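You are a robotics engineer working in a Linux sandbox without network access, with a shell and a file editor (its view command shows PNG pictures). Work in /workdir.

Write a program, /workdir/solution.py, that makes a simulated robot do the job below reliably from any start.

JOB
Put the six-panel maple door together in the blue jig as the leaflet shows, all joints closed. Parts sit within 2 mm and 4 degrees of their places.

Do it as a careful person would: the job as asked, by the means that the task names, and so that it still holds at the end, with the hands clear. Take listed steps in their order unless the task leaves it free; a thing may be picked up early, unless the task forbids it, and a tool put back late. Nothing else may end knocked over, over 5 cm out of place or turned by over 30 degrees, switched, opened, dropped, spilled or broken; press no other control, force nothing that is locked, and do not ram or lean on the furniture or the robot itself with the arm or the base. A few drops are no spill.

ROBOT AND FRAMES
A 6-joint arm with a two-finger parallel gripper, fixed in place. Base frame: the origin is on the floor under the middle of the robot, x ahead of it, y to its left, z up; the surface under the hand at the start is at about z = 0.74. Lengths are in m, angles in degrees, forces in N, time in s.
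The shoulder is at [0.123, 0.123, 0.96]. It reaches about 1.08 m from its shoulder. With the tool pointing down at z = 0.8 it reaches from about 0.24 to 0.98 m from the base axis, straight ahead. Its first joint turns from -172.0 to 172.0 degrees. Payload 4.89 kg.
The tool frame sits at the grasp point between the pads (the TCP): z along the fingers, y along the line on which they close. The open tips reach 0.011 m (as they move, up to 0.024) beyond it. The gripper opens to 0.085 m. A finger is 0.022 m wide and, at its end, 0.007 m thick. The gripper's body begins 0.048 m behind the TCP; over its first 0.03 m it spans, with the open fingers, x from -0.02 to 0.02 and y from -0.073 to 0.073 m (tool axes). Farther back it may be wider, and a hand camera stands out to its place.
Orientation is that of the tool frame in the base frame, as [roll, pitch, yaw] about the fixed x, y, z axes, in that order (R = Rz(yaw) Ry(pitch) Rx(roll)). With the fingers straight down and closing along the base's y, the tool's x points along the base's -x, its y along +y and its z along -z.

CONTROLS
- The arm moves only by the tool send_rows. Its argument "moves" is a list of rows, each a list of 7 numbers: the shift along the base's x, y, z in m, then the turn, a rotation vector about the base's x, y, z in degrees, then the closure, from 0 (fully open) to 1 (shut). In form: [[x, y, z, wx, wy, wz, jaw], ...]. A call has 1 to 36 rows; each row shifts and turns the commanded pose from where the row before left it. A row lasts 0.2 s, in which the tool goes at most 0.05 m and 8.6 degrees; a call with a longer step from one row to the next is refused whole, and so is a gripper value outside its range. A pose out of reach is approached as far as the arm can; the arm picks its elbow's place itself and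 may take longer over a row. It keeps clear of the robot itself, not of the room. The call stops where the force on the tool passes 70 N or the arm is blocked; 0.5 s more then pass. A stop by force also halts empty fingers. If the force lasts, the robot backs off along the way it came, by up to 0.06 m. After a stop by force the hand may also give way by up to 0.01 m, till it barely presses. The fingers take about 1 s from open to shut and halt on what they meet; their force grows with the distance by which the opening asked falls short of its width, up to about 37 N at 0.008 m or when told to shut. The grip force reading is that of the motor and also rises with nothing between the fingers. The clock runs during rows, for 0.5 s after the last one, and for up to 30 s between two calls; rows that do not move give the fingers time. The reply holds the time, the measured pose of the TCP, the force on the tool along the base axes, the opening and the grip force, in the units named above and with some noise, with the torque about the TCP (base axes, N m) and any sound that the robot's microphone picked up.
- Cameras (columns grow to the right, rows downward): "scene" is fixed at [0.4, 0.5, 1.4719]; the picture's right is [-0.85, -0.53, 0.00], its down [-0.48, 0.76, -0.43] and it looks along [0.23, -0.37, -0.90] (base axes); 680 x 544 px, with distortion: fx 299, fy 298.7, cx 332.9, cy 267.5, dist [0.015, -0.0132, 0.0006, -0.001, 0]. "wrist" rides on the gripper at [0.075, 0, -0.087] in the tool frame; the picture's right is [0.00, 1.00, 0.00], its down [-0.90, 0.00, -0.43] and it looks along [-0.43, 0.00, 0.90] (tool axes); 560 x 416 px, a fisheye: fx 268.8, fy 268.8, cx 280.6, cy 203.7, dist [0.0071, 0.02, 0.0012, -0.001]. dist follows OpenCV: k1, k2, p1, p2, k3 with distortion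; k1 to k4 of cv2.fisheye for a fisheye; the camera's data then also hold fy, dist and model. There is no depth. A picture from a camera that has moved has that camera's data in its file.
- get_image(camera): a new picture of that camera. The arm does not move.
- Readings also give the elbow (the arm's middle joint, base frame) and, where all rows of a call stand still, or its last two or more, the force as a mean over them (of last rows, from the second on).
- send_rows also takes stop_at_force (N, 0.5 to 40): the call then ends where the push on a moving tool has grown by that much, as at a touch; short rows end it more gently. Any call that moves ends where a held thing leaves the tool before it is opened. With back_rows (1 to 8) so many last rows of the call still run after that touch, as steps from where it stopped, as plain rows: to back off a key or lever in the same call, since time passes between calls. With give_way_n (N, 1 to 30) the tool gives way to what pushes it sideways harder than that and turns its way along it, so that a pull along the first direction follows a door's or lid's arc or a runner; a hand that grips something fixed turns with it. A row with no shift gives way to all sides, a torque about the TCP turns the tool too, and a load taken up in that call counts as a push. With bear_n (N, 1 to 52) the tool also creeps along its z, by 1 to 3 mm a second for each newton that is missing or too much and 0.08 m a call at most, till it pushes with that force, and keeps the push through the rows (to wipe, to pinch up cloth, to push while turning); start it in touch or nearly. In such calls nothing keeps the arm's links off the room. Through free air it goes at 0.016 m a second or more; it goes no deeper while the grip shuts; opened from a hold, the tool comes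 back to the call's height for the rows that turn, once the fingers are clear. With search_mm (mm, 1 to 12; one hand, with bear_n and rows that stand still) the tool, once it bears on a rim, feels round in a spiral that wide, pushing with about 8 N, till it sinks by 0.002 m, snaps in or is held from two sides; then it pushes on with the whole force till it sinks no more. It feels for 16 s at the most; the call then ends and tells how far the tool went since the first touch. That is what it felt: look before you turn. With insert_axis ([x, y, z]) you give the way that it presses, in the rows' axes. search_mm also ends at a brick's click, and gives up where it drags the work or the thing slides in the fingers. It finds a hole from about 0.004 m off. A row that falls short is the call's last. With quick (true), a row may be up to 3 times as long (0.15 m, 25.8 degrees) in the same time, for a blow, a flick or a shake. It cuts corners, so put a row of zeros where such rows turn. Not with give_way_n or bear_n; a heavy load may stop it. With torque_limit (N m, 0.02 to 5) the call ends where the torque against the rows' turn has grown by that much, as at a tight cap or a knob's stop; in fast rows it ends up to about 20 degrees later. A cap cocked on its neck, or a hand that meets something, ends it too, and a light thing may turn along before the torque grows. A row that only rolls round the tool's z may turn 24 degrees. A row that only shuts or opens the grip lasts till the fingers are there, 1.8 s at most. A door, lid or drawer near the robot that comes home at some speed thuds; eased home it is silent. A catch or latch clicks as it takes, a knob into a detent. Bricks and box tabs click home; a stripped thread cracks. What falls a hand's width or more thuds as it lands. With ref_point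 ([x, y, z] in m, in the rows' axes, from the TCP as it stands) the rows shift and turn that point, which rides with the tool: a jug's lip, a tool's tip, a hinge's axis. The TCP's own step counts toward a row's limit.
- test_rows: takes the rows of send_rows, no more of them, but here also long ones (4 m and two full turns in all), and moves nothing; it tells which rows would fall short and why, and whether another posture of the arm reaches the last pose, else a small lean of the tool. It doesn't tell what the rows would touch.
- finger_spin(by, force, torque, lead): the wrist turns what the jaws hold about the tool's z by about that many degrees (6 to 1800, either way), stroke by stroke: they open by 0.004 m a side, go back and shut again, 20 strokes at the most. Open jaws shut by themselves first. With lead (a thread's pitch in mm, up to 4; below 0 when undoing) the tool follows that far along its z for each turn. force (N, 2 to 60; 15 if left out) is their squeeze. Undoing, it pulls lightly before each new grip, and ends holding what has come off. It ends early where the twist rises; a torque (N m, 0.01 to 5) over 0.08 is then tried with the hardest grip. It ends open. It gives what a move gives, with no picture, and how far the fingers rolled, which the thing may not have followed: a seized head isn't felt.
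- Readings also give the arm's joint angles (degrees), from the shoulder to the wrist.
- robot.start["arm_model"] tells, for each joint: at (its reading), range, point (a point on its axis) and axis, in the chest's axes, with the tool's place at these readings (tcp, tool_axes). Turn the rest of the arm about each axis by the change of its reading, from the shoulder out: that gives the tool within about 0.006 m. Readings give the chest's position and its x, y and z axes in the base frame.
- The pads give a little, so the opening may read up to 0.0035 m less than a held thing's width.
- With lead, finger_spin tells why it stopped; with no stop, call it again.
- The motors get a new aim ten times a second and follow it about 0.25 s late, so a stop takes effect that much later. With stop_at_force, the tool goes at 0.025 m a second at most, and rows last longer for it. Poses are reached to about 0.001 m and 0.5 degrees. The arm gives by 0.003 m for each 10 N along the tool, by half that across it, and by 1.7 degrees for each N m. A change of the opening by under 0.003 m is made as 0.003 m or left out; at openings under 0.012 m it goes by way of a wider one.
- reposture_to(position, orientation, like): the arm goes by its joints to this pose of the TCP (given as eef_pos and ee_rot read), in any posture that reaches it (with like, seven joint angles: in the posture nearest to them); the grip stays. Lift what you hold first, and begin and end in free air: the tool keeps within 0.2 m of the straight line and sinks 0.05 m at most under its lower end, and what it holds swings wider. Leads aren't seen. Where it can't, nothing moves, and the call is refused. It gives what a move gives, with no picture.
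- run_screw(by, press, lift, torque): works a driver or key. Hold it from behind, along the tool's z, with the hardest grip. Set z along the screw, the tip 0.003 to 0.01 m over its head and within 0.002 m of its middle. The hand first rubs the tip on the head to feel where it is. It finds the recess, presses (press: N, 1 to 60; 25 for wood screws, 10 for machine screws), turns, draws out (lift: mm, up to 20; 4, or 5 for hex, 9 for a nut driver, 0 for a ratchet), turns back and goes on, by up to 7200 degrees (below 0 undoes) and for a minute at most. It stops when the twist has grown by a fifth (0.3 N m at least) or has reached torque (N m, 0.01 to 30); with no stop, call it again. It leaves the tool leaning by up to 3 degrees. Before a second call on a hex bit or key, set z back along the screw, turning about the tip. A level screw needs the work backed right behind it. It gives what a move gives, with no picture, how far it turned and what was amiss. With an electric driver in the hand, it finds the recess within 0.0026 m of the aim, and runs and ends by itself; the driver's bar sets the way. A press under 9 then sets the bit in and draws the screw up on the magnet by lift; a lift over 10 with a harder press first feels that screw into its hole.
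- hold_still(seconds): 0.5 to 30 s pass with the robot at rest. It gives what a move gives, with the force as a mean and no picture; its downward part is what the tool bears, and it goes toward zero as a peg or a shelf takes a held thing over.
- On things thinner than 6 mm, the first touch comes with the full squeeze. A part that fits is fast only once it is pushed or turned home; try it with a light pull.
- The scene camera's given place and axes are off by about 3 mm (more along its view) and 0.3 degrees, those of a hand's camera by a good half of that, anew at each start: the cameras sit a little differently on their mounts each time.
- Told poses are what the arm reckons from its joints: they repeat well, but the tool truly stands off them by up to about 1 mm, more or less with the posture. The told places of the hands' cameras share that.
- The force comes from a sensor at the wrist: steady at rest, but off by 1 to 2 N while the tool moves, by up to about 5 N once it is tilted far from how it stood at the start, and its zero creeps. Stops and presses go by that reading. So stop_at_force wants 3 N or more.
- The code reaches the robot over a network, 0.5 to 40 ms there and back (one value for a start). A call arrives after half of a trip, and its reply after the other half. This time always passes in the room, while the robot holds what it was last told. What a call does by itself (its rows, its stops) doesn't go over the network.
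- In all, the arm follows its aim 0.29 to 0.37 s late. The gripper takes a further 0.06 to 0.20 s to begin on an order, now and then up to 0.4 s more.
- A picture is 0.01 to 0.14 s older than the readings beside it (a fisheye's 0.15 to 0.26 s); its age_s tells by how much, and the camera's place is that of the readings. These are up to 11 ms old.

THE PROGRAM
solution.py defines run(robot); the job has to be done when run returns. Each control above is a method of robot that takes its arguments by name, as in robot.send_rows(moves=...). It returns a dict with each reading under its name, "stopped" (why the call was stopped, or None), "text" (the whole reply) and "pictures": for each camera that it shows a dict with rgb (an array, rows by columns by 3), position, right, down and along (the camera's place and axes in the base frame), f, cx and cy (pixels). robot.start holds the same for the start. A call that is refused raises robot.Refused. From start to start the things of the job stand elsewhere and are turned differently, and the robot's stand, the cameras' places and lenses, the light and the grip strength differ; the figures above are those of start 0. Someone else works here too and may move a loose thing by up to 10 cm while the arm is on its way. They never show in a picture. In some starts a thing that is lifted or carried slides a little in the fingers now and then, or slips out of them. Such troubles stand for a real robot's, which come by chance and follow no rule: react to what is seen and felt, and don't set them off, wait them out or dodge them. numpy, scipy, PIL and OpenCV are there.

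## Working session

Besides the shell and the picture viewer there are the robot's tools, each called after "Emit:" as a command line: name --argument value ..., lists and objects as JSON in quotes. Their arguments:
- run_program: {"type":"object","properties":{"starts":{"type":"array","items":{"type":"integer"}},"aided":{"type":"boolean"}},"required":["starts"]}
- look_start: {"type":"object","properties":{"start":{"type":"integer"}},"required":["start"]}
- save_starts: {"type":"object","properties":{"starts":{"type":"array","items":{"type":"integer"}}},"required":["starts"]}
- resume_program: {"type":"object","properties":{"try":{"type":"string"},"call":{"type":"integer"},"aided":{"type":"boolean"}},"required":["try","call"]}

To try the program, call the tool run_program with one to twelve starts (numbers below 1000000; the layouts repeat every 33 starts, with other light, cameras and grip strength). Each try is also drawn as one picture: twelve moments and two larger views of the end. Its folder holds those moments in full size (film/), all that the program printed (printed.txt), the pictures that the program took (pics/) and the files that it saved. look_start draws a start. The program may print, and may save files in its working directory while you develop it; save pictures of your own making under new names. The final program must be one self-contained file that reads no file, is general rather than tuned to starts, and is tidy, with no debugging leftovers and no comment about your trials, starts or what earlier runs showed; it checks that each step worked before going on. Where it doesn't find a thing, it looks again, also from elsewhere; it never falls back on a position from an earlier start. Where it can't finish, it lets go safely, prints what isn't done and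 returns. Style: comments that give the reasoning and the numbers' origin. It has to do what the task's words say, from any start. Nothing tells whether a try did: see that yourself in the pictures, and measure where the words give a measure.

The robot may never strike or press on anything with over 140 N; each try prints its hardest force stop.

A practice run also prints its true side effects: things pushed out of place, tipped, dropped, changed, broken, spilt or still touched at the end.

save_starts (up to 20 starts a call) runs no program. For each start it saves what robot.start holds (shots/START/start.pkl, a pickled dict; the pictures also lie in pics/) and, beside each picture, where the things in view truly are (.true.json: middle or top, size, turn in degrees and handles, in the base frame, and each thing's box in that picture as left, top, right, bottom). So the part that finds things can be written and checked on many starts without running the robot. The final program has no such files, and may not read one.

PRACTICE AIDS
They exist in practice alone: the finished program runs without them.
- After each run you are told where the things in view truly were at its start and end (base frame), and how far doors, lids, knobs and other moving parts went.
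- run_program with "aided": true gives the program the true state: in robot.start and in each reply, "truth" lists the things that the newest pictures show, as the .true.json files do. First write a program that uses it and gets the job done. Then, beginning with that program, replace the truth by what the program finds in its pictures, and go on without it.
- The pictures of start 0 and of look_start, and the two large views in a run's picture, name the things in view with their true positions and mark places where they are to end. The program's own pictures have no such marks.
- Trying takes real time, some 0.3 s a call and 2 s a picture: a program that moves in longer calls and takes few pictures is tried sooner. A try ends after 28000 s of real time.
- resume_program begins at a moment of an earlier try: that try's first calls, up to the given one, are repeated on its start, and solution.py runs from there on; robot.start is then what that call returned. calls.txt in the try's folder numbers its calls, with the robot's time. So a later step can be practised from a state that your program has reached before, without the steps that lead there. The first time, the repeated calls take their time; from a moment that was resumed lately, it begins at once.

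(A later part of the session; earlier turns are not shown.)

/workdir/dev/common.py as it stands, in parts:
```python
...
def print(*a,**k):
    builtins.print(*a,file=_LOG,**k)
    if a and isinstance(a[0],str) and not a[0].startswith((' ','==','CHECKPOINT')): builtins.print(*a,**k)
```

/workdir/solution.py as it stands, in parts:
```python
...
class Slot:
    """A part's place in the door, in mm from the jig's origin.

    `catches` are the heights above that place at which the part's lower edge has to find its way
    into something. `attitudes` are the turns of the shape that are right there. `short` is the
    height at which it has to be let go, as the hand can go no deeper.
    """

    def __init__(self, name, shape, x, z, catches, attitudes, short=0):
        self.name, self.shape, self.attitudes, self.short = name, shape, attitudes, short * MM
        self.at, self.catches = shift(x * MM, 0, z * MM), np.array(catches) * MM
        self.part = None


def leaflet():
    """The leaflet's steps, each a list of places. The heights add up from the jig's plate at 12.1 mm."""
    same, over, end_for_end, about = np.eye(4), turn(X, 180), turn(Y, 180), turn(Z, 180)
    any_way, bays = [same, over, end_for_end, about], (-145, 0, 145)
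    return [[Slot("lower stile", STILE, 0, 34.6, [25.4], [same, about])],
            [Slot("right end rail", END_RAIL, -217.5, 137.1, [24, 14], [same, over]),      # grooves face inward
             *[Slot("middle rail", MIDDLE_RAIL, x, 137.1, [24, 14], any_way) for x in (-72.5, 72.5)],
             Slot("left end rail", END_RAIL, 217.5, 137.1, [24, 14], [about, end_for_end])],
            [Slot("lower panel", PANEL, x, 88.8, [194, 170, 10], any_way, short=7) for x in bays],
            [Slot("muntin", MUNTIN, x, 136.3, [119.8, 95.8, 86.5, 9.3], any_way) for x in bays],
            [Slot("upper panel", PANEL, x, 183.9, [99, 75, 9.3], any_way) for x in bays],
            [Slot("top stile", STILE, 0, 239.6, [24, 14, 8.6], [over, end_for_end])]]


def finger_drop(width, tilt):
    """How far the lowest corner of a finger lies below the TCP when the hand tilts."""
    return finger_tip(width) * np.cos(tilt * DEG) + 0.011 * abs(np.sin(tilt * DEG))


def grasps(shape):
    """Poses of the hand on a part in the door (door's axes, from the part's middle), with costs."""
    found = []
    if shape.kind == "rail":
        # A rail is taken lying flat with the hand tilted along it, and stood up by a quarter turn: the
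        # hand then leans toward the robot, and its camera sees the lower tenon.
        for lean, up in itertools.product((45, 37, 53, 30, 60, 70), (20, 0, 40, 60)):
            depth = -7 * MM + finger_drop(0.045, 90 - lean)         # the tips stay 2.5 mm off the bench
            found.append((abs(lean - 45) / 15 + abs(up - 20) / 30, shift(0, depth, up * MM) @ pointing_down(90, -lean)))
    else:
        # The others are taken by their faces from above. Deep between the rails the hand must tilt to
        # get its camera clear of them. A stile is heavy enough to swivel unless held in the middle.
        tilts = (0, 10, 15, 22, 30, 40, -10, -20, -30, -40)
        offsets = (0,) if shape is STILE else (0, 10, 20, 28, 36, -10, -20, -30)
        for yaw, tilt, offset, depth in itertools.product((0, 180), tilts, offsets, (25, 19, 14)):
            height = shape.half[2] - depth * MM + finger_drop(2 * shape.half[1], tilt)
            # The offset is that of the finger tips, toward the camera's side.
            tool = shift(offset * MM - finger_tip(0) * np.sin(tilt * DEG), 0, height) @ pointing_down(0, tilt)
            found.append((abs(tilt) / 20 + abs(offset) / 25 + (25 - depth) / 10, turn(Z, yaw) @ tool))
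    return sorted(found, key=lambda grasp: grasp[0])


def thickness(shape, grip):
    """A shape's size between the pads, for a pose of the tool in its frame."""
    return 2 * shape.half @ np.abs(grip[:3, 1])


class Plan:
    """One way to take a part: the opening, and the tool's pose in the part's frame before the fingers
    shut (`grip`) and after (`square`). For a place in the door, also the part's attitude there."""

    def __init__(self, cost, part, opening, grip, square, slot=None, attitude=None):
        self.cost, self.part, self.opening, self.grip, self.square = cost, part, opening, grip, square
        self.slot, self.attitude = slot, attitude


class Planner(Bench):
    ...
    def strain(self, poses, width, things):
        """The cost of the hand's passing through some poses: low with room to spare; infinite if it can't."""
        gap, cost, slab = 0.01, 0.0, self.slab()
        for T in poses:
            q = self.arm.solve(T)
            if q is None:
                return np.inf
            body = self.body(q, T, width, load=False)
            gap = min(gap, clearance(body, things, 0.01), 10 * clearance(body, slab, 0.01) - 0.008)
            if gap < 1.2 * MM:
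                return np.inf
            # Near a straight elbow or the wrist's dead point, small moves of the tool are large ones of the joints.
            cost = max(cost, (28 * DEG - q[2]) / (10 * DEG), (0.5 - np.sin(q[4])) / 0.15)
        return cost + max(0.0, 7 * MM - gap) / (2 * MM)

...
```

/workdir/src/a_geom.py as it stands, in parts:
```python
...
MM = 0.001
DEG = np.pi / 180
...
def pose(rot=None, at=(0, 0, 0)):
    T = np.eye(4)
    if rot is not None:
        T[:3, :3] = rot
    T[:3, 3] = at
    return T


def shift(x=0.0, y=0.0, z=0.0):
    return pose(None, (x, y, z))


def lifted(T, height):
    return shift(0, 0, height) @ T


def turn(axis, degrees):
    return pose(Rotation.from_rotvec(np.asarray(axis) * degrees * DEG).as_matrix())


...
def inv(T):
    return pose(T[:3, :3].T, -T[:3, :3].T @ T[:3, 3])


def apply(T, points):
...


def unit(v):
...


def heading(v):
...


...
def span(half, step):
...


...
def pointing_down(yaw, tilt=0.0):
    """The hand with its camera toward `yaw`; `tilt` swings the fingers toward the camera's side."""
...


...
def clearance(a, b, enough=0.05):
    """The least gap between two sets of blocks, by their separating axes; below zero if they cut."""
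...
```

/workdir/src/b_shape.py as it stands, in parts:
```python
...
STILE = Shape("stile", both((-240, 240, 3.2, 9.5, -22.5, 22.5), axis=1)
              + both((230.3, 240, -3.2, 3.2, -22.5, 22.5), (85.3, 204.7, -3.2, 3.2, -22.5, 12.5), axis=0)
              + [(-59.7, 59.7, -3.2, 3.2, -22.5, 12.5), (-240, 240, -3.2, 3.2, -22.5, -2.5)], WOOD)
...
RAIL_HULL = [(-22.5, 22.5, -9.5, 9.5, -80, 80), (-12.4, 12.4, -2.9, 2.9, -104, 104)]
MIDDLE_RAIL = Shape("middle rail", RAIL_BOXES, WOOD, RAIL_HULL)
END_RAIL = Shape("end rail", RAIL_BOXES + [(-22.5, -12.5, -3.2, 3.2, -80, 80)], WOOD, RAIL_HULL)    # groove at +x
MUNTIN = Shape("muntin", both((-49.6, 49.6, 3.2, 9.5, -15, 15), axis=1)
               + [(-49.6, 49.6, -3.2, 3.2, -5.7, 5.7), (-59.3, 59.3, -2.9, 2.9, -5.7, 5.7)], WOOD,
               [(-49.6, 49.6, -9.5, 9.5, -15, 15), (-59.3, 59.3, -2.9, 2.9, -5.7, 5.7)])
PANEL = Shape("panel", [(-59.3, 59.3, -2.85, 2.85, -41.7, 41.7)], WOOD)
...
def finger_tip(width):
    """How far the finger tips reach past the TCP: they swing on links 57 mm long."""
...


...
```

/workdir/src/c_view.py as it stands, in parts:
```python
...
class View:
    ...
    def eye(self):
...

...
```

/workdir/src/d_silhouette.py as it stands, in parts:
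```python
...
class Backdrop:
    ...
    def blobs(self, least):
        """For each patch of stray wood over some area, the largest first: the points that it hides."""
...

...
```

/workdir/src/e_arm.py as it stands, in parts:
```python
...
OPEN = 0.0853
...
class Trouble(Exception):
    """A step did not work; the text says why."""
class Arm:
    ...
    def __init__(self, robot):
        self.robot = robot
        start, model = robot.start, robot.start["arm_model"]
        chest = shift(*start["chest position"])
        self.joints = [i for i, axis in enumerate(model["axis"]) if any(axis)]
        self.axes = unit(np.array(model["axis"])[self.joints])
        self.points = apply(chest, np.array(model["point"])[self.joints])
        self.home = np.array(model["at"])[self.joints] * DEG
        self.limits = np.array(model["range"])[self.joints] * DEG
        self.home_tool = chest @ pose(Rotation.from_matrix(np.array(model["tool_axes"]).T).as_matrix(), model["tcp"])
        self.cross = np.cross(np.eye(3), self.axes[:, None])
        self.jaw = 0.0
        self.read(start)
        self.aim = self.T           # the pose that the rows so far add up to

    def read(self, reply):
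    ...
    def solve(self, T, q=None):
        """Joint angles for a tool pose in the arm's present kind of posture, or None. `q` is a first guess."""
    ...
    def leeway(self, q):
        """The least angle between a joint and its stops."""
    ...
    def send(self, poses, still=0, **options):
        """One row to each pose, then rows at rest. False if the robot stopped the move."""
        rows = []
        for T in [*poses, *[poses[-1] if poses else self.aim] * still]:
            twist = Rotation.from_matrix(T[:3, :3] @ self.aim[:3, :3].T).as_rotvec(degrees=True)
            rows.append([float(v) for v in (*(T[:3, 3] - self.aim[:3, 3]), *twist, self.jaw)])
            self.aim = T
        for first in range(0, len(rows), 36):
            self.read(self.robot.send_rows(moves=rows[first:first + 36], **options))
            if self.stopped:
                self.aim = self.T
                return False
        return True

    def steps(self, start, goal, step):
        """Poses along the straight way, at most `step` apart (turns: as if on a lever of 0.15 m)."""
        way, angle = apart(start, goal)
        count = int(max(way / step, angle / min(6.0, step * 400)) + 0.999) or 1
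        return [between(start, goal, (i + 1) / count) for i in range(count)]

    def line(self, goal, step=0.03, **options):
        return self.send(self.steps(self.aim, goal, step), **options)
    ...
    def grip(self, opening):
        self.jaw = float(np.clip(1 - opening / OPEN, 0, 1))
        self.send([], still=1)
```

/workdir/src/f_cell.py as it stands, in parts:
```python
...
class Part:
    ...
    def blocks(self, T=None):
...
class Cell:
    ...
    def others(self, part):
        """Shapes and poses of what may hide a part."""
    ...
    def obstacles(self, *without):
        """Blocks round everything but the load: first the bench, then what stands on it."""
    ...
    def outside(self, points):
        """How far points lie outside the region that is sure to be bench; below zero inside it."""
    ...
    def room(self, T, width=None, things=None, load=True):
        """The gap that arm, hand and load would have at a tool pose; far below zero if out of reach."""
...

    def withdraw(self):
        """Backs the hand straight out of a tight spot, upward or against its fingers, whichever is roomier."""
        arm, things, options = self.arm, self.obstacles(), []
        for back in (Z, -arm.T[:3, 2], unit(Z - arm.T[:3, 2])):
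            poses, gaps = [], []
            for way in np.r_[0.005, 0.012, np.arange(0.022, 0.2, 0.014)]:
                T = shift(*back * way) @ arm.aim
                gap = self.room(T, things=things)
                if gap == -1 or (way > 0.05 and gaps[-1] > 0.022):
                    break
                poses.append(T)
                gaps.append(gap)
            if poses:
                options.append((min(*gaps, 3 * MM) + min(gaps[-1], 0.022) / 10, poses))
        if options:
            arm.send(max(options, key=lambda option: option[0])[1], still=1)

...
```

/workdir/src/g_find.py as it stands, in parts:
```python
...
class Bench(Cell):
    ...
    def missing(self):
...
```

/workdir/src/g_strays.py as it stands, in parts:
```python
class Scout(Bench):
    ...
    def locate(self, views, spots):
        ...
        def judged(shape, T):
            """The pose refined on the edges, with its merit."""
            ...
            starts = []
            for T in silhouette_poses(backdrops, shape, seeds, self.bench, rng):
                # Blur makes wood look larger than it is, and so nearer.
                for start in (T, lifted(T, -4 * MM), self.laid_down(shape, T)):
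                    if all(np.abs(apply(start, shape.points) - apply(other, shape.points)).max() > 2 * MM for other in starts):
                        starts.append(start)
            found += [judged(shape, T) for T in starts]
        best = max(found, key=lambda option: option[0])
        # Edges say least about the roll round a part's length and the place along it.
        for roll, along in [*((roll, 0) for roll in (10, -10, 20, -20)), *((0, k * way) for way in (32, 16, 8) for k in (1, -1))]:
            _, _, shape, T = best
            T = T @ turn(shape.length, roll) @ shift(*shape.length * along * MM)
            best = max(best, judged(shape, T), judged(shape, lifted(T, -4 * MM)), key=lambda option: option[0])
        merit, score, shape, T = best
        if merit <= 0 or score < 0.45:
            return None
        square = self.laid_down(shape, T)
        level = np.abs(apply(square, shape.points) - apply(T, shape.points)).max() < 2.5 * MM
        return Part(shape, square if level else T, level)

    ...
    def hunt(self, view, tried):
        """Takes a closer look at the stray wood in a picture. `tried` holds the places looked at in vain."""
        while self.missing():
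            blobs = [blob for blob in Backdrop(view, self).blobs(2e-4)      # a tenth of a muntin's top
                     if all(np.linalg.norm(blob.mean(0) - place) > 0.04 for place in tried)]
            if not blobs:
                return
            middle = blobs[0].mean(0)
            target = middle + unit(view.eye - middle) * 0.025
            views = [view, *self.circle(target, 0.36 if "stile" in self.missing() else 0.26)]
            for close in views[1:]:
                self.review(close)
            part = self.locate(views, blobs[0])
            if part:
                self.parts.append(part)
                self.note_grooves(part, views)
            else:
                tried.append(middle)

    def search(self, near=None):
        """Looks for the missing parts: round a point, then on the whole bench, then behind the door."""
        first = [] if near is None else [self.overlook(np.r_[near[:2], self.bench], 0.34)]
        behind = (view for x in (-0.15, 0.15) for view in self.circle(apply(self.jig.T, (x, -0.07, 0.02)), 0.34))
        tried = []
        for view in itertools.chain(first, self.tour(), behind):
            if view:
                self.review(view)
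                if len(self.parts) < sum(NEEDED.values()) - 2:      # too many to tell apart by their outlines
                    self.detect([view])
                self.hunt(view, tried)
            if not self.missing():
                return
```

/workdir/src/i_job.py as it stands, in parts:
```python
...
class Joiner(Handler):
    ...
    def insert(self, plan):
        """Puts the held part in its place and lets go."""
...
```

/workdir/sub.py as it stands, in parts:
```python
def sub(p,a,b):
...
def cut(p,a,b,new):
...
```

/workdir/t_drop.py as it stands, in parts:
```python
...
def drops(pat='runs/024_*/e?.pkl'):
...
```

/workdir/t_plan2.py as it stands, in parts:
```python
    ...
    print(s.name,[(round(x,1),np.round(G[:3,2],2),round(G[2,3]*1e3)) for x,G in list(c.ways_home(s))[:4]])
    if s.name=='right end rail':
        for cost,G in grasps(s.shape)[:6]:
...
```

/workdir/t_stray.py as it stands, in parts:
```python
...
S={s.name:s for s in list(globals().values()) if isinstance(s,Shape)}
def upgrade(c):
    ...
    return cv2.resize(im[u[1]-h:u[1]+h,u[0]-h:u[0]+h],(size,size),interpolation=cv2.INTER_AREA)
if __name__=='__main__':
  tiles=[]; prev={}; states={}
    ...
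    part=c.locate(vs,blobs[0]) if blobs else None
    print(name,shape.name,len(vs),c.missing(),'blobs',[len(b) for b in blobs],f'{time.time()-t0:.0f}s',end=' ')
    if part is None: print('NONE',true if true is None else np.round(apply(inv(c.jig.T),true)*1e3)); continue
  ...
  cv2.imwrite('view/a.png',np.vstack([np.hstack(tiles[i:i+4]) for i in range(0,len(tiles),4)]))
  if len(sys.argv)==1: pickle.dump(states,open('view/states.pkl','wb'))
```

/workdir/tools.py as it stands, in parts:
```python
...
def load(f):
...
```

View /workdir/view/a.png

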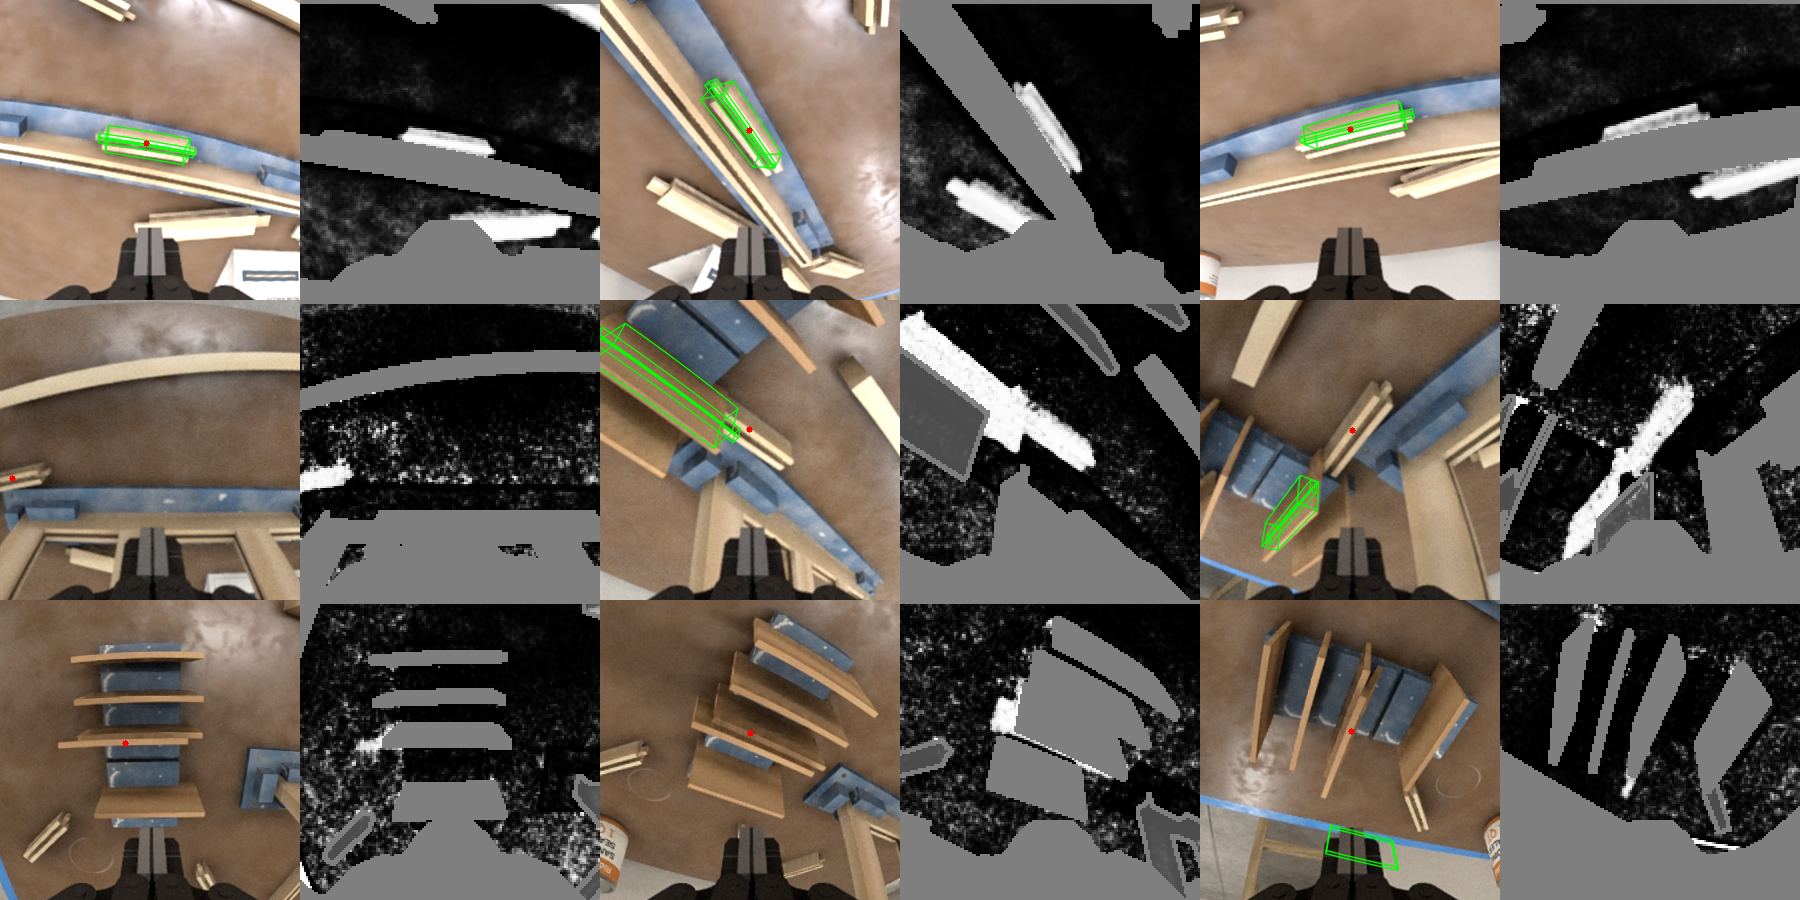

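```bash
cd /workdir && cp -r src src_025 && python3 - <<'E'
import sys; sys.path.insert(0,'/workdir')
from sub import *
p='/workdir/src/g_strays.py'
cut(p,"        # Edges say least","        merit, score, shape, T = best",'''        # Outlines say least about the roll round a part's length and the place along it: try others.
        for size in np.geomspace(1, 0.3, 60):
            _, _, shape, T = best
            T = T @ turn(shape.length, rng.normal() * 30 * size) @ shift(*rng.normal(size=3) * (shape.half / 12 + 3 * MM) * size)
            best = max(best, judged(shape, T), key=lambda option: option[0])
''')
sub(p,"        if merit <= 0 or score < 0.45:","        if merit <= 0 or score < 0.45 or self.outside(T[:3, 3]) > 0.12:")
sub(p,"""            middle = blobs[0].mean(0)
""","""            blobs.sort(key=lambda blob: self.outside(blob.mean(0)) > 0.04)      # that far out it may be the floor
            middle = blobs[0].mean(0)
""")
sub(p,"""            if not self.missing():
                return
""","""            if not self.missing():
                return

    def find_again(self, part):
        self.parts.remove(part)
        self.search(part.T[:3, 3])
""")
p='/workdir/src/e_arm.py'
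sub(p,"""        self.jaw = 0.0
""","""        self.jaw = 0.0
        self.least_width = 0.0      # an opening under this means that the load is gone
""")
sub(p,"""            self.read(self.robot.send_rows(moves=rows[first:first + 36], **options))
            if self.stopped:
                self.aim = self.T
                return False
        return True
""","""            try:
                self.read(self.robot.send_rows(moves=rows[first:first + 36], **options))
            except self.robot.Refused as refusal:
                self.aim = self.T
                raise Trouble(f"a move was refused: {refusal}") from refusal
            if self.least_width and (self.width < self.least_width or "left the tool" in (self.stopped or "")):
                self.aim = self.T
                raise Trouble("the part has slipped out of the fingers")
            if self.stopped:
                self.aim = self.T
                return False
        return True
""")
sub(p,"""        self.jaw = float(np.clip(1 - opening / OPEN, 0, 1))
""","""        self.jaw, self.least_width = float(np.clip(1 - opening / OPEN, 0, 1)), 0.0
""")
p='/workdir/src/f_cell.py'
sub(p,"""    def withdraw(self):
        \"\"\"Backs the hand straight out of a tight spot, upward or against its fingers, whichever is roomier.\"\"\"
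        arm, things, options = self.arm, self.obstacles(), []
        for back in (Z, -arm.T[:3, 2], unit(Z - arm.T[:3, 2])):
""","""    def withdraw(self, *ways):
        \"\"\"Backs the hand straight out of a tight spot, by the roomiest of some ways.\"\"\"
        arm, things, options = self.arm, self.obstacles(), []
        for back in ways or (Z, -arm.T[:3, 2], unit(Z - arm.T[:3, 2])):
""")
E
cat > src/h_plan.py <<'E'


# ---------------------------------------------------------------- the door, and ways to hold its parts

HOVER = 0.06        # the hand's height over a grasp for the last look at the part
ABOVE = 0.025       # a part's height over the door when it arrives there


class Slot:
    """A part's place in the door, in mm from the jig's origin.

    `catches` are the heights above that place at which the part's lower edge has to find its way
    into something. `attitudes` are the turns of the shape that are right there. Where the hand can't
    go all the way, the part is let go between the heights `release`, where grooves guide it already.
    """

    def __init__(self, name, shape, x, z, catches, attitudes, release):
        self.name, self.shape, self.attitudes = name, shape, attitudes
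        self.at, self.catches, self.release = shift(x * MM, 0, z * MM), np.array(catches) * MM, np.array(release) * MM
        self.part = None


SAME, OVER, END_FOR_END, ABOUT = ANY_WAY = np.eye(4), turn(X, 180), turn(Y, 180), turn(Z, 180)


def leaflet():
    """The leaflet's steps, each a list of places. The heights add up from the jig's plate at 12.1 mm."""
    bays = -145, 0, 145
    return [[Slot("lower stile", STILE, 0, 34.6, [25.4], [SAME, ABOUT], (0, 12))],
            [Slot("right end rail", END_RAIL, -217.5, 137.1, [24, 14], [SAME, OVER], (0, 9)),      # grooves face inward
             *[Slot("middle rail", MIDDLE_RAIL, x, 137.1, [24, 14], ANY_WAY, (0, 9)) for x in (-72.5, 72.5)],
             Slot("left end rail", END_RAIL, 217.5, 137.1, [24, 14], [ABOUT, END_FOR_END], (0, 9))],
            [Slot("lower panel", PANEL, x, 88.8, [194, 170, 10], ANY_WAY, (7, 135)) for x in bays],
            [Slot("muntin", MUNTIN, x, 136.3, [119.8, 95.8, 86.5, 9.3], ANY_WAY, (0, 72)) for x in bays],
            [Slot("upper panel", PANEL, x, 183.9, [99, 75, 9.3], ANY_WAY, (0, 48)) for x in bays],
            [Slot("top stile", STILE, 0, 239.6, [24, 14, 8.6], [OVER, END_FOR_END], (0, 12))]]


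def finger_drop(width, tilt):
    """How far the lowest corner of a finger lies below the TCP when the hand tilts."""
    return finger_tip(width) * np.cos(tilt * DEG) + 0.011 * abs(np.sin(tilt * DEG))


def fingers_at(x, z, width, tilt):
    """The hand, closing along y, with its finger tips at x and their lowest corner at z."""
    return shift(x - finger_tip(0) * np.sin(tilt * DEG), 0, z + finger_drop(width, tilt)) @ pointing_down(0, tilt)


@functools.cache
def grasps(shape):
    """Poses of the hand on a part in the door (door's axes, from the part's middle), with costs."""
    found = []
    if shape.kind == "rail":
        # A rail is taken lying flat with the hand tilted along it, and stood up by a quarter turn: the
        # hand then leans toward the robot, and its camera sees the lower tenon.
        for lean, up in itertools.product((45, 37, 53, 30, 60, 70), (20, 0, 40, 60)):
            depth = -7 * MM + finger_drop(0.045, 90 - lean)         # the tips stay 2.5 mm off the bench
            found.append((abs(lean - 45) / 15 + abs(up - 20) / 30, shift(0, depth, up * MM) @ pointing_down(90, -lean)))
        return sorted(found, key=lambda grasp: grasp[0])
    # The others are taken by their faces from above. Deep between the rails the hand must tilt to
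    # get its camera clear of them. A stile is heavy enough to swivel unless held in the middle.
    tilts = (0, 10, 15, 22, 30, 40, 55, -10, -20, -30, -40, -55)
    offsets = (0,) if shape is STILE else (0, 10, 20, 28, 36, -10, -20, -30)
    for yaw, tilt, offset, depth in itertools.product((0, 180), tilts, offsets, (25, 19, 14)):
        tool = fingers_at(offset * MM, shape.half[2] - depth * MM, 2 * shape.half[1], tilt)
        found.append((abs(tilt) / 20 + abs(offset) / 25 + (25 - depth) / 10, turn(Z, yaw) @ tool))
    # One that has fallen flat is taken across its width, and the hand then faces the door. The tips
    # stay off the bench, and under a stile they stay in front of the panels.
    fronts = {"panel": [(0, 4.5)], "stile": [(0, 5)],
              "muntin": itertools.product((0, 20, -20, 35, -35), (16, 10))}[shape.kind]
    for yaw, (tilt, depth), offset in itertools.product((0, 180), fronts, (0,) if shape is STILE else (0, 15, -15)):
        tool = fingers_at(offset * MM, shape.half[1] - depth * MM, 2 * shape.half[2], tilt)
        found.append((3 + abs(tilt) / 20 + abs(offset) / 25 + (depth == 10), turn(X, -90) @ turn(Z, yaw) @ tool))
    return sorted(found, key=lambda grasp: grasp[0])


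def thickness(shape, grip):
    """A shape's size between the pads, for a pose of the tool in its frame."""
    return 2 * shape.half @ np.abs(grip[:3, 1])


def loosened(width, tool):
    """The opening at which a part is let go: 7 mm a side, but only 2 mm if it lies on a finger."""
    return min(OPEN, width + (0.014 if abs(tool[2, 1]) < 0.5 else 0.004))


def upward(tool):
    """The steepest way along the pads, by which they come to a part and leave it."""
    return unit(Z - tool[2, 1] * tool[:3, 1])


def from_above(tool):
    return tool[2, 2] < -0.3 and abs(tool[2, 1]) < 0.75


def shapes_attitudes(shape):
    """The four ways in which a shape can rest on a long face, lying along x."""
    return [turn(X, roll) @ turn(Y, 90 * (shape.kind == "rail")) for roll in (0, 90, 180, 270)]


class Plan:
    """One way to take a part: the opening, and the tool's pose in the part's frame before the fingers
    shut (`grip`) and after (`square`). For a place in the door, also the part's attitude there."""

    def __init__(self, cost, part, opening, grip, square, slot=None, attitude=None):
        self.cost, self.part, self.opening, self.grip, self.square = cost, part, opening, grip, square
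        self.slot, self.attitude = slot, attitude


class Planner(Scout):
    """Chooses how to take a part, and where to put one that can't go straight into the door."""

    def __init__(self, robot):
        super().__init__(robot)
        self.steps = leaflet()

    def strain(self, poses, width, things):
        """The cost of the hand's passing through some poses: low with room to spare; infinite if it can't."""
        gap, cost, slab = 0.01, 0.0, self.slab()
        for T in poses:
            q = self.arm.solve(T)
            if q is None:
                return np.inf
            body = self.body(q, T, width, load=False)
            gap = min(gap, clearance(body, things, 0.01), 10 * clearance(body, slab, 0.01) - 0.005)
            if gap < 0.9 * MM:
                return np.inf
            # Near a straight elbow or the wrist's dead point, small moves of the tool are large ones of the joints.
            cost = max(cost, (28 * DEG - q[2]) / (10 * DEG), (0.5 - np.sin(q[4])) / 0.15,
                       (10 * DEG - self.arm.leeway(q)) / DEG)
        return cost + max(0.0, 7 * MM - gap) / (2 * MM)

    def way_in(self, part, grip, planned=()):
        """The cost of coming down on a part, and the opening that leaves most room."""
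        tool, width = part.T @ grip, thickness(part.shape, grip)
        poses = [shift(*upward(tool) * way) @ tool for way in (0, 0.03, HOVER)]
        best, things = (np.inf, None), np.vstack([self.obstacles(part)[1:], *planned])
        if self.strain(poses[:1], min(width, OPEN), things) < np.inf:       # the tips go deeper as they shut
            things = np.vstack([things, part.blocks()])
            for margin in (9, 7, 5, 3.5, 2.5):
                opening = min(OPEN, width + 2 * margin * MM)
                best = min(best, (self.strain(poses, opening, things), opening), key=lambda option: option[0])
                if best[0] == 0:
                    break
        return best

    def way_home(self, slot, G, things):
        """The cost of bringing a part to its place with a grasp; letting go early costs, too."""
        home = self.jig.T @ slot.at @ G
        width, best = loosened(thickness(slot.shape, G), G), np.inf
        for height in np.arange(slot.release[0], slot.release[1] - 2 * MM, 0.006):
            early = (height - slot.release[0]) / 0.02
            if early < best:
                heights = height, (height + slot.catches[0]) / 2, slot.catches[0] + ABOVE
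                best = min(best, early + self.strain([lifted(home, up) for up in heights], width, things))
        return best

    def choose(self, slot, part, planned=(), bound=np.inf):
        """The cheapest plan that takes a part straight to a place, or None.

        `planned` are blocks that will stand in the way by then.
        """
        things, best = np.vstack([self.obstacles(part)[1:], *planned]), None
        for cost, G in grasps(slot.shape):
            if cost >= bound:
                break
            home = None
            for attitude in slot.attitudes:
                grip = inv(attitude) @ G
                more, opening = self.way_in(part, grip, planned) if from_above(part.T @ grip) else (np.inf, None)
                if cost + more < bound:
                    home = self.way_home(slot, G, things) if home is None else home
                    if cost + more + home < bound:
                        best = Plan(cost + more + home, part, opening, grip, grip, slot, attitude)
                        bound = best.cost
        return best

    def grips(self, part):
        """Ways to get hold of a part as it lies: a cost, and the tool's pose before and after the fingers shut.

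        Where room or reach is short, the hand may roll a little off square; the pads then turn the
        part their way as they shut.
        """
        box = part.shape.hull[0, :, 1]
        for closing in np.eye(3)[2 * part.shape.half < 0.06]:
            if abs(part.T[2, :3] @ closing) > 0.75:
                continue
            up = unit(part.T[2, :3] * (1 - closing)) + 1e-9
            frame, width = pose(np.c_[np.cross(closing, up), closing, up]), 2 * box @ closing
            shares = (0,) if part.shape is STILE else (0, 0.3, -0.3, 0.6, -0.6, 0.85, -0.85)
            for x, depth in itertools.product(np.multiply(shares, np.abs(frame[:3, 0]) @ box), (0.025, 0.015)):
                ends = (np.array([-box, box]) - x * frame[:3, 0]) / up
                top, bottom = ends.max(0).min(), ends.min(0).max()
                for roll, tilt, yaw in itertools.product(span(30, 10), span(50, 12.5), (0, 180)):
                    square = shift(x, 0, max(top - depth, bottom)) @ turn(Z, yaw) @ fingers_at(0, 0, width, tilt)
                    grip = frame @ turn(X, roll) @ square
                    # The lower finger stays 3 mm off the bench.
                    tips = [(a * 0.011, b * (width / 2 + 0.016), finger_tip(width)) for a in (-1, 1) for b in (-1, 1)]
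                    back = max(0, self.bench + 3 * MM - apply(part.T @ grip, tips)[:, 2].min()) / -min((part.T @ frame @ turn(X, roll) @ OVER)[2, 2], -0.3)
                    held = min(depth, top - bottom) - back
                    if held > 0.009 and abs(roll) < 20 * (top - bottom) / width + 1:
                        square = shift(0, 0, back) @ square
                        cost = abs(roll) / 4 + abs(tilt) / 25 + abs(x) / 0.035 + (0.025 - held) / 0.012
                        yield cost, frame @ turn(X, roll) @ square, frame @ square

    def reach_for(self, part):
        """The cheapest plan to get hold of a part in any way, or None."""
        best = None
        for cost, grip, square in sorted(self.grips(part), key=lambda option: option[0]):
            if best and cost >= best.cost:
                break
            more, opening = self.way_in(part, grip)
            if cost + more < (best.cost if best else np.inf):
                best = Plan(cost + more, part, opening, grip, square)
        return best

    def resting(self, shape, point, attitude):
        """The pose of a shape over a point of the bench, with its lowest edge on it."""
        return shift(*point[:2], self.bench + np.abs(attitude[2, :3]) @ shape.hull[0, :, 1]) @ attitude

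    def free_place(self, part, grip, slot, planned=()):
        """Where to let go of a part, held with a grip, so that it then goes straight to a place; or None.

        If no way of standing it will do, it is let go leaning over, to fall flat.
        """
        shape, things = part.shape, np.vstack([self.obstacles(part)[1:], *planned])
        ends = np.outer([-1, 1], shape.half * shape.length)
        points = apply(self.jig.T, [(x, y, 0) for x in span(0.6, 0.025) for y in span(0.25, 0.025)])[:, :2]
        # The arm is at its best about 0.6 m from its foot; the shorter the way, the better.
        awkward = (np.abs(np.linalg.norm(points - self.arm.points[0, :2], axis=1) - 0.6) / 0.1
                   + np.linalg.norm(points - part.T[:2, 3], axis=1) / 0.2)
        options = []
        for lean, stand in itertools.product((0, 40, -40), shapes_attitudes(shape)):
            held, after = turn(X, lean) @ stand, turn(X, 90 * np.sign(lean)) @ stand
            on_edge = abs(stand[2, 1]) < 0.5
            if (from_above(held @ grip) and abs((stand @ grip)[2, 1]) < 0.1 and (on_edge if lean else shape is not PANEL)
                    and any(from_above(after @ inv(a) @ G) for a in slot.attitudes for _, G in grasps(slot.shape))):
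                options.append((held, shift(0, -np.sign(lean) * 0.02) @ after))
        for (held, after), (need, bound) in itertools.product(options, ((0.035, 3.0), (0.02, 6.0), (0.012, 12.0))):
            bound += 9 * (abs(after[2, 1]) > 0.5 and shape.kind != "rail")      # what a grasp across the width costs
            for point, yaw in itertools.product(points[np.argsort(awkward)[:400]], range(-180, 180, 30)):
                spin = turn(Z, yaw + heading(part.T[:3, :3] @ shape.length))
                there, then = (Part(shape, self.resting(shape, point, spin @ T)) for T in (held, after))
                if (self.outside(apply(then.T, ends)).max() < 0 and clearance(then.blocks(), things, 0.04) > need
                        and self.way_in(there, grip)[0] < 3 and self.choose(slot, then, planned, bound)):
                    return there.T
        return None

    def shoves(self, part):
        """Ways to move a part that can't be gripped with the shut fingers, the best first.

        Each is the finger tips' first place, their level way from there, and whether they press on
        the part's top (else they push its side).
        """
        things, box = self.obstacles(part)[1:], part.shape.hull[0, :, 1]
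        corners = apply(part.T, list(itertools.product(*zip(-box, box))))
        top = np.abs(part.T[2, :3]).argmax()
        broad = abs(part.T[2, top]) > 0.8 and np.delete(box, top).min() > 0.008
        gap, foot = clearance(part.blocks(), things), self.arm.points[0]
        lengthwise, options = heading(part.T[:3, :3] @ part.shape.length), []
        for yaw, length in itertools.product(np.arange(0, 360, 15) + lengthwise, (0.05, 0.08, 0.12)):
            way = turn(Z, yaw)[:3, 0] * length
            gaps = [clearance(part.blocks(shift(*way * share) @ part.T), things, 0.07) for share in np.linspace(0, 1, 9)]
            if min(gaps) < min(gap, 0) - 2.5 * MM or self.outside(corners + way).max() > max(0, self.outside(corners).max()):
                continue
            # Room round the part counts, and not being at arm's length.
            merit = gaps[-1] - 0.1 * length - 0.5 * max(0, np.linalg.norm((part.T[:3, 3] + way - foot)[:2]) - 0.72)
            if broad:
                for spot in itertools.product(*[(np.sign(part.T[2, a]),) if a == top else (0, 0.5, -0.5) for a in range(3)]):
                    options.append((merit - 0.004 * np.abs(spot).sum(), apply(part.T, box * spot), way, True))
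            behind = part.T[:3, 3] + unit(way) * (((corners - part.T[:3, 3]) @ unit(way)).min() - 0.02)
            behind[2] = max(min(part.T[2, 3] - 0.005, corners[:, 2].min() + 0.03), self.bench + 2 * MM)
            options.append((merit - 0.015, behind, way + unit(way) * 0.01, False))
        return [option[1:] for option in sorted(options, key=lambda option: -option[0])]

    def plan_shove(self, part, skip):
        """The hand's first pose, its way, and whether it presses on top; or None. The best few may be skipped."""
        things = self.obstacles(part)[1:]
        for point, way, on_top in self.shoves(part):
            best = np.inf, None
            for tilt, yaw in itertools.product((0, 20, -20, 35, -35, 50), range(0, 360, 45)):
                lowest = turn(Z, yaw)[:3, 0] * 0.011 * np.sign(tilt) * np.cos(tilt * DEG)
                tool = shift(*point + lowest) @ turn(Z, yaw) @ fingers_at(0, 0, 0, tilt)
                if abs(tilt) / 25 < best[0]:
                    cost = abs(tilt) / 25 + self.strain([shift(*way * share) @ tool for share in (0, 1, 0.5)], 0, things)
                    if cost < best[0]:
                        cost += self.strain([lifted(tool, up) for up in (0.008, 0.04)], 0, np.vstack([things, part.blocks()]))
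                    best = min(best, (cost, tool), key=lambda option: option[0])
            if best[0] < 6:
                if not skip:
                    return best[1], way, on_top
                skip -= 1
        return None
E
cat > t_plan4.py <<'E'
from t_stray import *
states=pickle.load(open('view/states.pkl','rb'))
def mk():
  for name,c,e,vs in drops():
    if name not in states or (len(sys.argv)>1 and name not in sys.argv[1:]): continue
    upgrade(c); s,T,l=states[name]; part=Part(S[s],T,l); c.parts.append(part); part.known=True
    if S[s].kind!=S[e['shape']].kind: continue
    slots=sum(c.steps,[]); slot=[x for x in slots if not x.part and x.shape is part.shape][0]
    for x in slots[:slots.index(slot)]:
        if not x.part and (len(slots)>0):
            x.attitude=x.attitudes[0]; x.part=Part(x.shape,c.jig.T@x.at@x.attitude); x.part.fitted=True
            loose=[p for p in c.loose(x.shape.kind) if p is not part]
            if loose: c.parts.remove(loose[0])
            c.parts.append(x.part)
    yield name,c,part,slot
if __name__=='__main__':
  for name,c,part,slot in mk():
    D=inv(c.jig.T); t0=time.time()
    print(name,slot.name,np.round(apply(D,part.T[:3,3])*1e3),np.round(part.T[2,:3],2),end=' ')
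    p=c.choose(slot,part)
    if p: print(f'DIRECT {p.cost:.1f} open {p.opening*1e3:.0f}',f'{time.time()-t0:.0f}s'); continue
    p=c.reach_for(part); print(f'{time.time()-t0:.0f}s',end=' ')
    if p:
        T=c.free_place(part,p.square,slot); print(f'REGRIP {p.cost:.1f}',T if T is None else (np.round(apply(D,T[:3,3])*1e3),np.round(T[2,:3],2)),f'{time.time()-t0:.0f}s',end=' ')
        if T is not None: print(); continue
    s=c.plan_shove(part,0)
    print('SHOVE',s if s is None else (np.round(D[:3,:3]@s[0][:3,2],2),np.round(D[:3,:3]@s[1]*1e3),s[2]),f'{time.time()-t0:.0f}s')
E
time python3 t_plan4.py
```

```text
33_1 middle rail [344.  36.  25.] [-0.01  0.98 -0.2 ] DIRECT 0.1 open 63 0s
33_4 muntin [-102.  181.   15.] [0. 0. 1.] DIRECT 1.8 open 33 3s
33_6 muntin [-481.  146.   14.] [-0.  0. -1.] DIRECT 1.0 open 37 1s
35_0 lower panel [  5. 157.   3.] [ 0.  1. -0.] DIRECT 14.5 open 85 0s
35_1 lower panel [-369.   62.   52.] [ 0.03 -0.03  1.  ] DIRECT 1.8 open 24 4s
36_0 muntin [-99.  92.  10.] [0. 1. 0.] DIRECT 4.8 open 44 1s
38_0 lower panel [-359.   21.   49.] [ 0.01 -0.03  1.  ] DIRECT 1.8 open 24 4s
38_1 lower panel [-344.   67.   49.] [ 0.   -0.1   0.99] DIRECT 1.8 open 20 7s
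38_2 lower panel [-429.  164.   55.] [ 0.35 -0.44  0.83] DIRECT 1.9 open 24 5s
38_3 muntin [-132.  -77.   10.] [ 0.  1. -0.] 2s REGRIP 4.2 (array([-100.,  125.,    9.]), array([0., 1., 0.])) 6s 
39_0 middle rail [-241.  -51.   47.] [-0.38  0.89 -0.24] DIRECT 2.8 open 55 0s
39_1 middle rail [-246.  -52.   34.] [-0.98  0.16 -0.12] 0s REGRIP 1.2 (array([-100.,  100.,   23.]), array([-0.77,  0.64,  0.  ])) 1s 
40_0 lower panel [278.  28.  60.] [-0.39 -0.    0.92] DIRECT 1.8 open 24 5s
40_1 lower panel [-405.  -10.   49.] [ 0.   -0.03  1.  ] DIRECT 1.8 open 24 4s
40_4 muntin [-258. -174.   15.] [ 0. -0.  1.] DIRECT 0.9 open 37 1s
43_0 lower panel [-131.  127.    5.] [-0.02  1.   -0.03] DIRECT 11.7 open 85 1s
43_1 lower panel [-398.   34.   50.] [ 0.    0.03 -1.  ] DIRECT 1.8 open 24 4s
43_2 lower panel [-76.  93.   7.] [-0.08  1.   -0.01] 0s SHOVE (array([-0.,  0., -1.]), array([-77.,  23.,   0.]), True) 0s
43_3 muntin [-181. -104.   10.] [-0. -1.  0.] DIRECT 12.9 open 35 1s
43_4 muntin [-218.   78.   45.] [ 0.25 -0.84 -0.48] DIRECT 6.6 open 48 3s
43_5 muntin [-482.  123.   11.] [0.03 1.   0.04] DIRECT 9.3 open 35 4s
45_0 muntin [-155. -108.   10.] [ 0.  1. -0.] 1s REGRIP 2.7 (array([ 25., 125.,   9.]), array([0., 1., 0.])) 4s 
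45_1 muntin [-474.  -15.    9.] [ 0.  1. -0.] DIRECT 6.6 open 48 3s
45_2 muntin [-47. 114.   9.] [-0.  1. -0.] DIRECT 6.6 open 48 2s
45_3 upper panel [-90.  22.  71.] [-1. -0. -0.] 6s REGRIP 7.9 None 6s SHOVE None 9s
45_4 upper panel [-333.  187.   49.] [-0.01  0.02  1.  ] DIRECT 0.0 open 24 0s
45_6 top stile [-49. 179.  19.] [-0.    0.88  0.48] DIRECT 5.4 open 63 0s
47_0 lower panel [ 17. 123.   3.] [0. 1. 0.] DIRECT 12.3 open 85 0s
47_1 lower panel [-423.   57.   49.] [0. 0. 1.] DIRECT 1.8 open 24 5s
47_2 lower panel [-362.   60.   56.] [ 0.4  -0.48  0.78] DIRECT 1.8 open 24 8s
47_3 muntin [-49. -98.   9.] [-0. -1. -0.] DIRECT 11.3 open 48 2s
47_4 muntin [-0. 24. 26.] [-0.01 -0.01  1.  ] 7s SHOVE (array([ 0.  , -0.57, -0.82]), array([-49., 110.,  -0.]), True) 7s
48_0 lower panel [100.  18.  67.] [0.25 0.01 0.97] DIRECT 10.4 open 24 3s
48_1 lower panel [-250.   33.   56.] [ 0.93 -0.37  0.  ] DIRECT 3.1 open 24 6s
48_2 lower panel [-348.  145.   57.] [ 0.02 -0.47 -0.88] 4s REGRIP 3.5 None 18s SHOVE (array([-0.  ,  0.77, -0.64]), array([60., -0.,  0.]), False) 18s
48_3 muntin [66. 75. 15.] [0. 0. 1.] DIRECT 5.5 open 37 14s
48_4 muntin [-488.   34.   15.] [0. 0. 1.] DIRECT 0.9 open 37 1s
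48_5 muntin [-550.  192.   15.] [-0. -0.  1.] DIRECT 0.9 open 37 1s
49_0 muntin [-545. -114.   10.] [0. 1. 0.] DIRECT 9.6 open 48 2s
49_1 muntin [-347.   72.   39.] [-0.    0.01 -1.  ] DIRECT 1.2 open 37 4s
real	2m27.593s
user	2m19.779s
sys	0m0.477s
```

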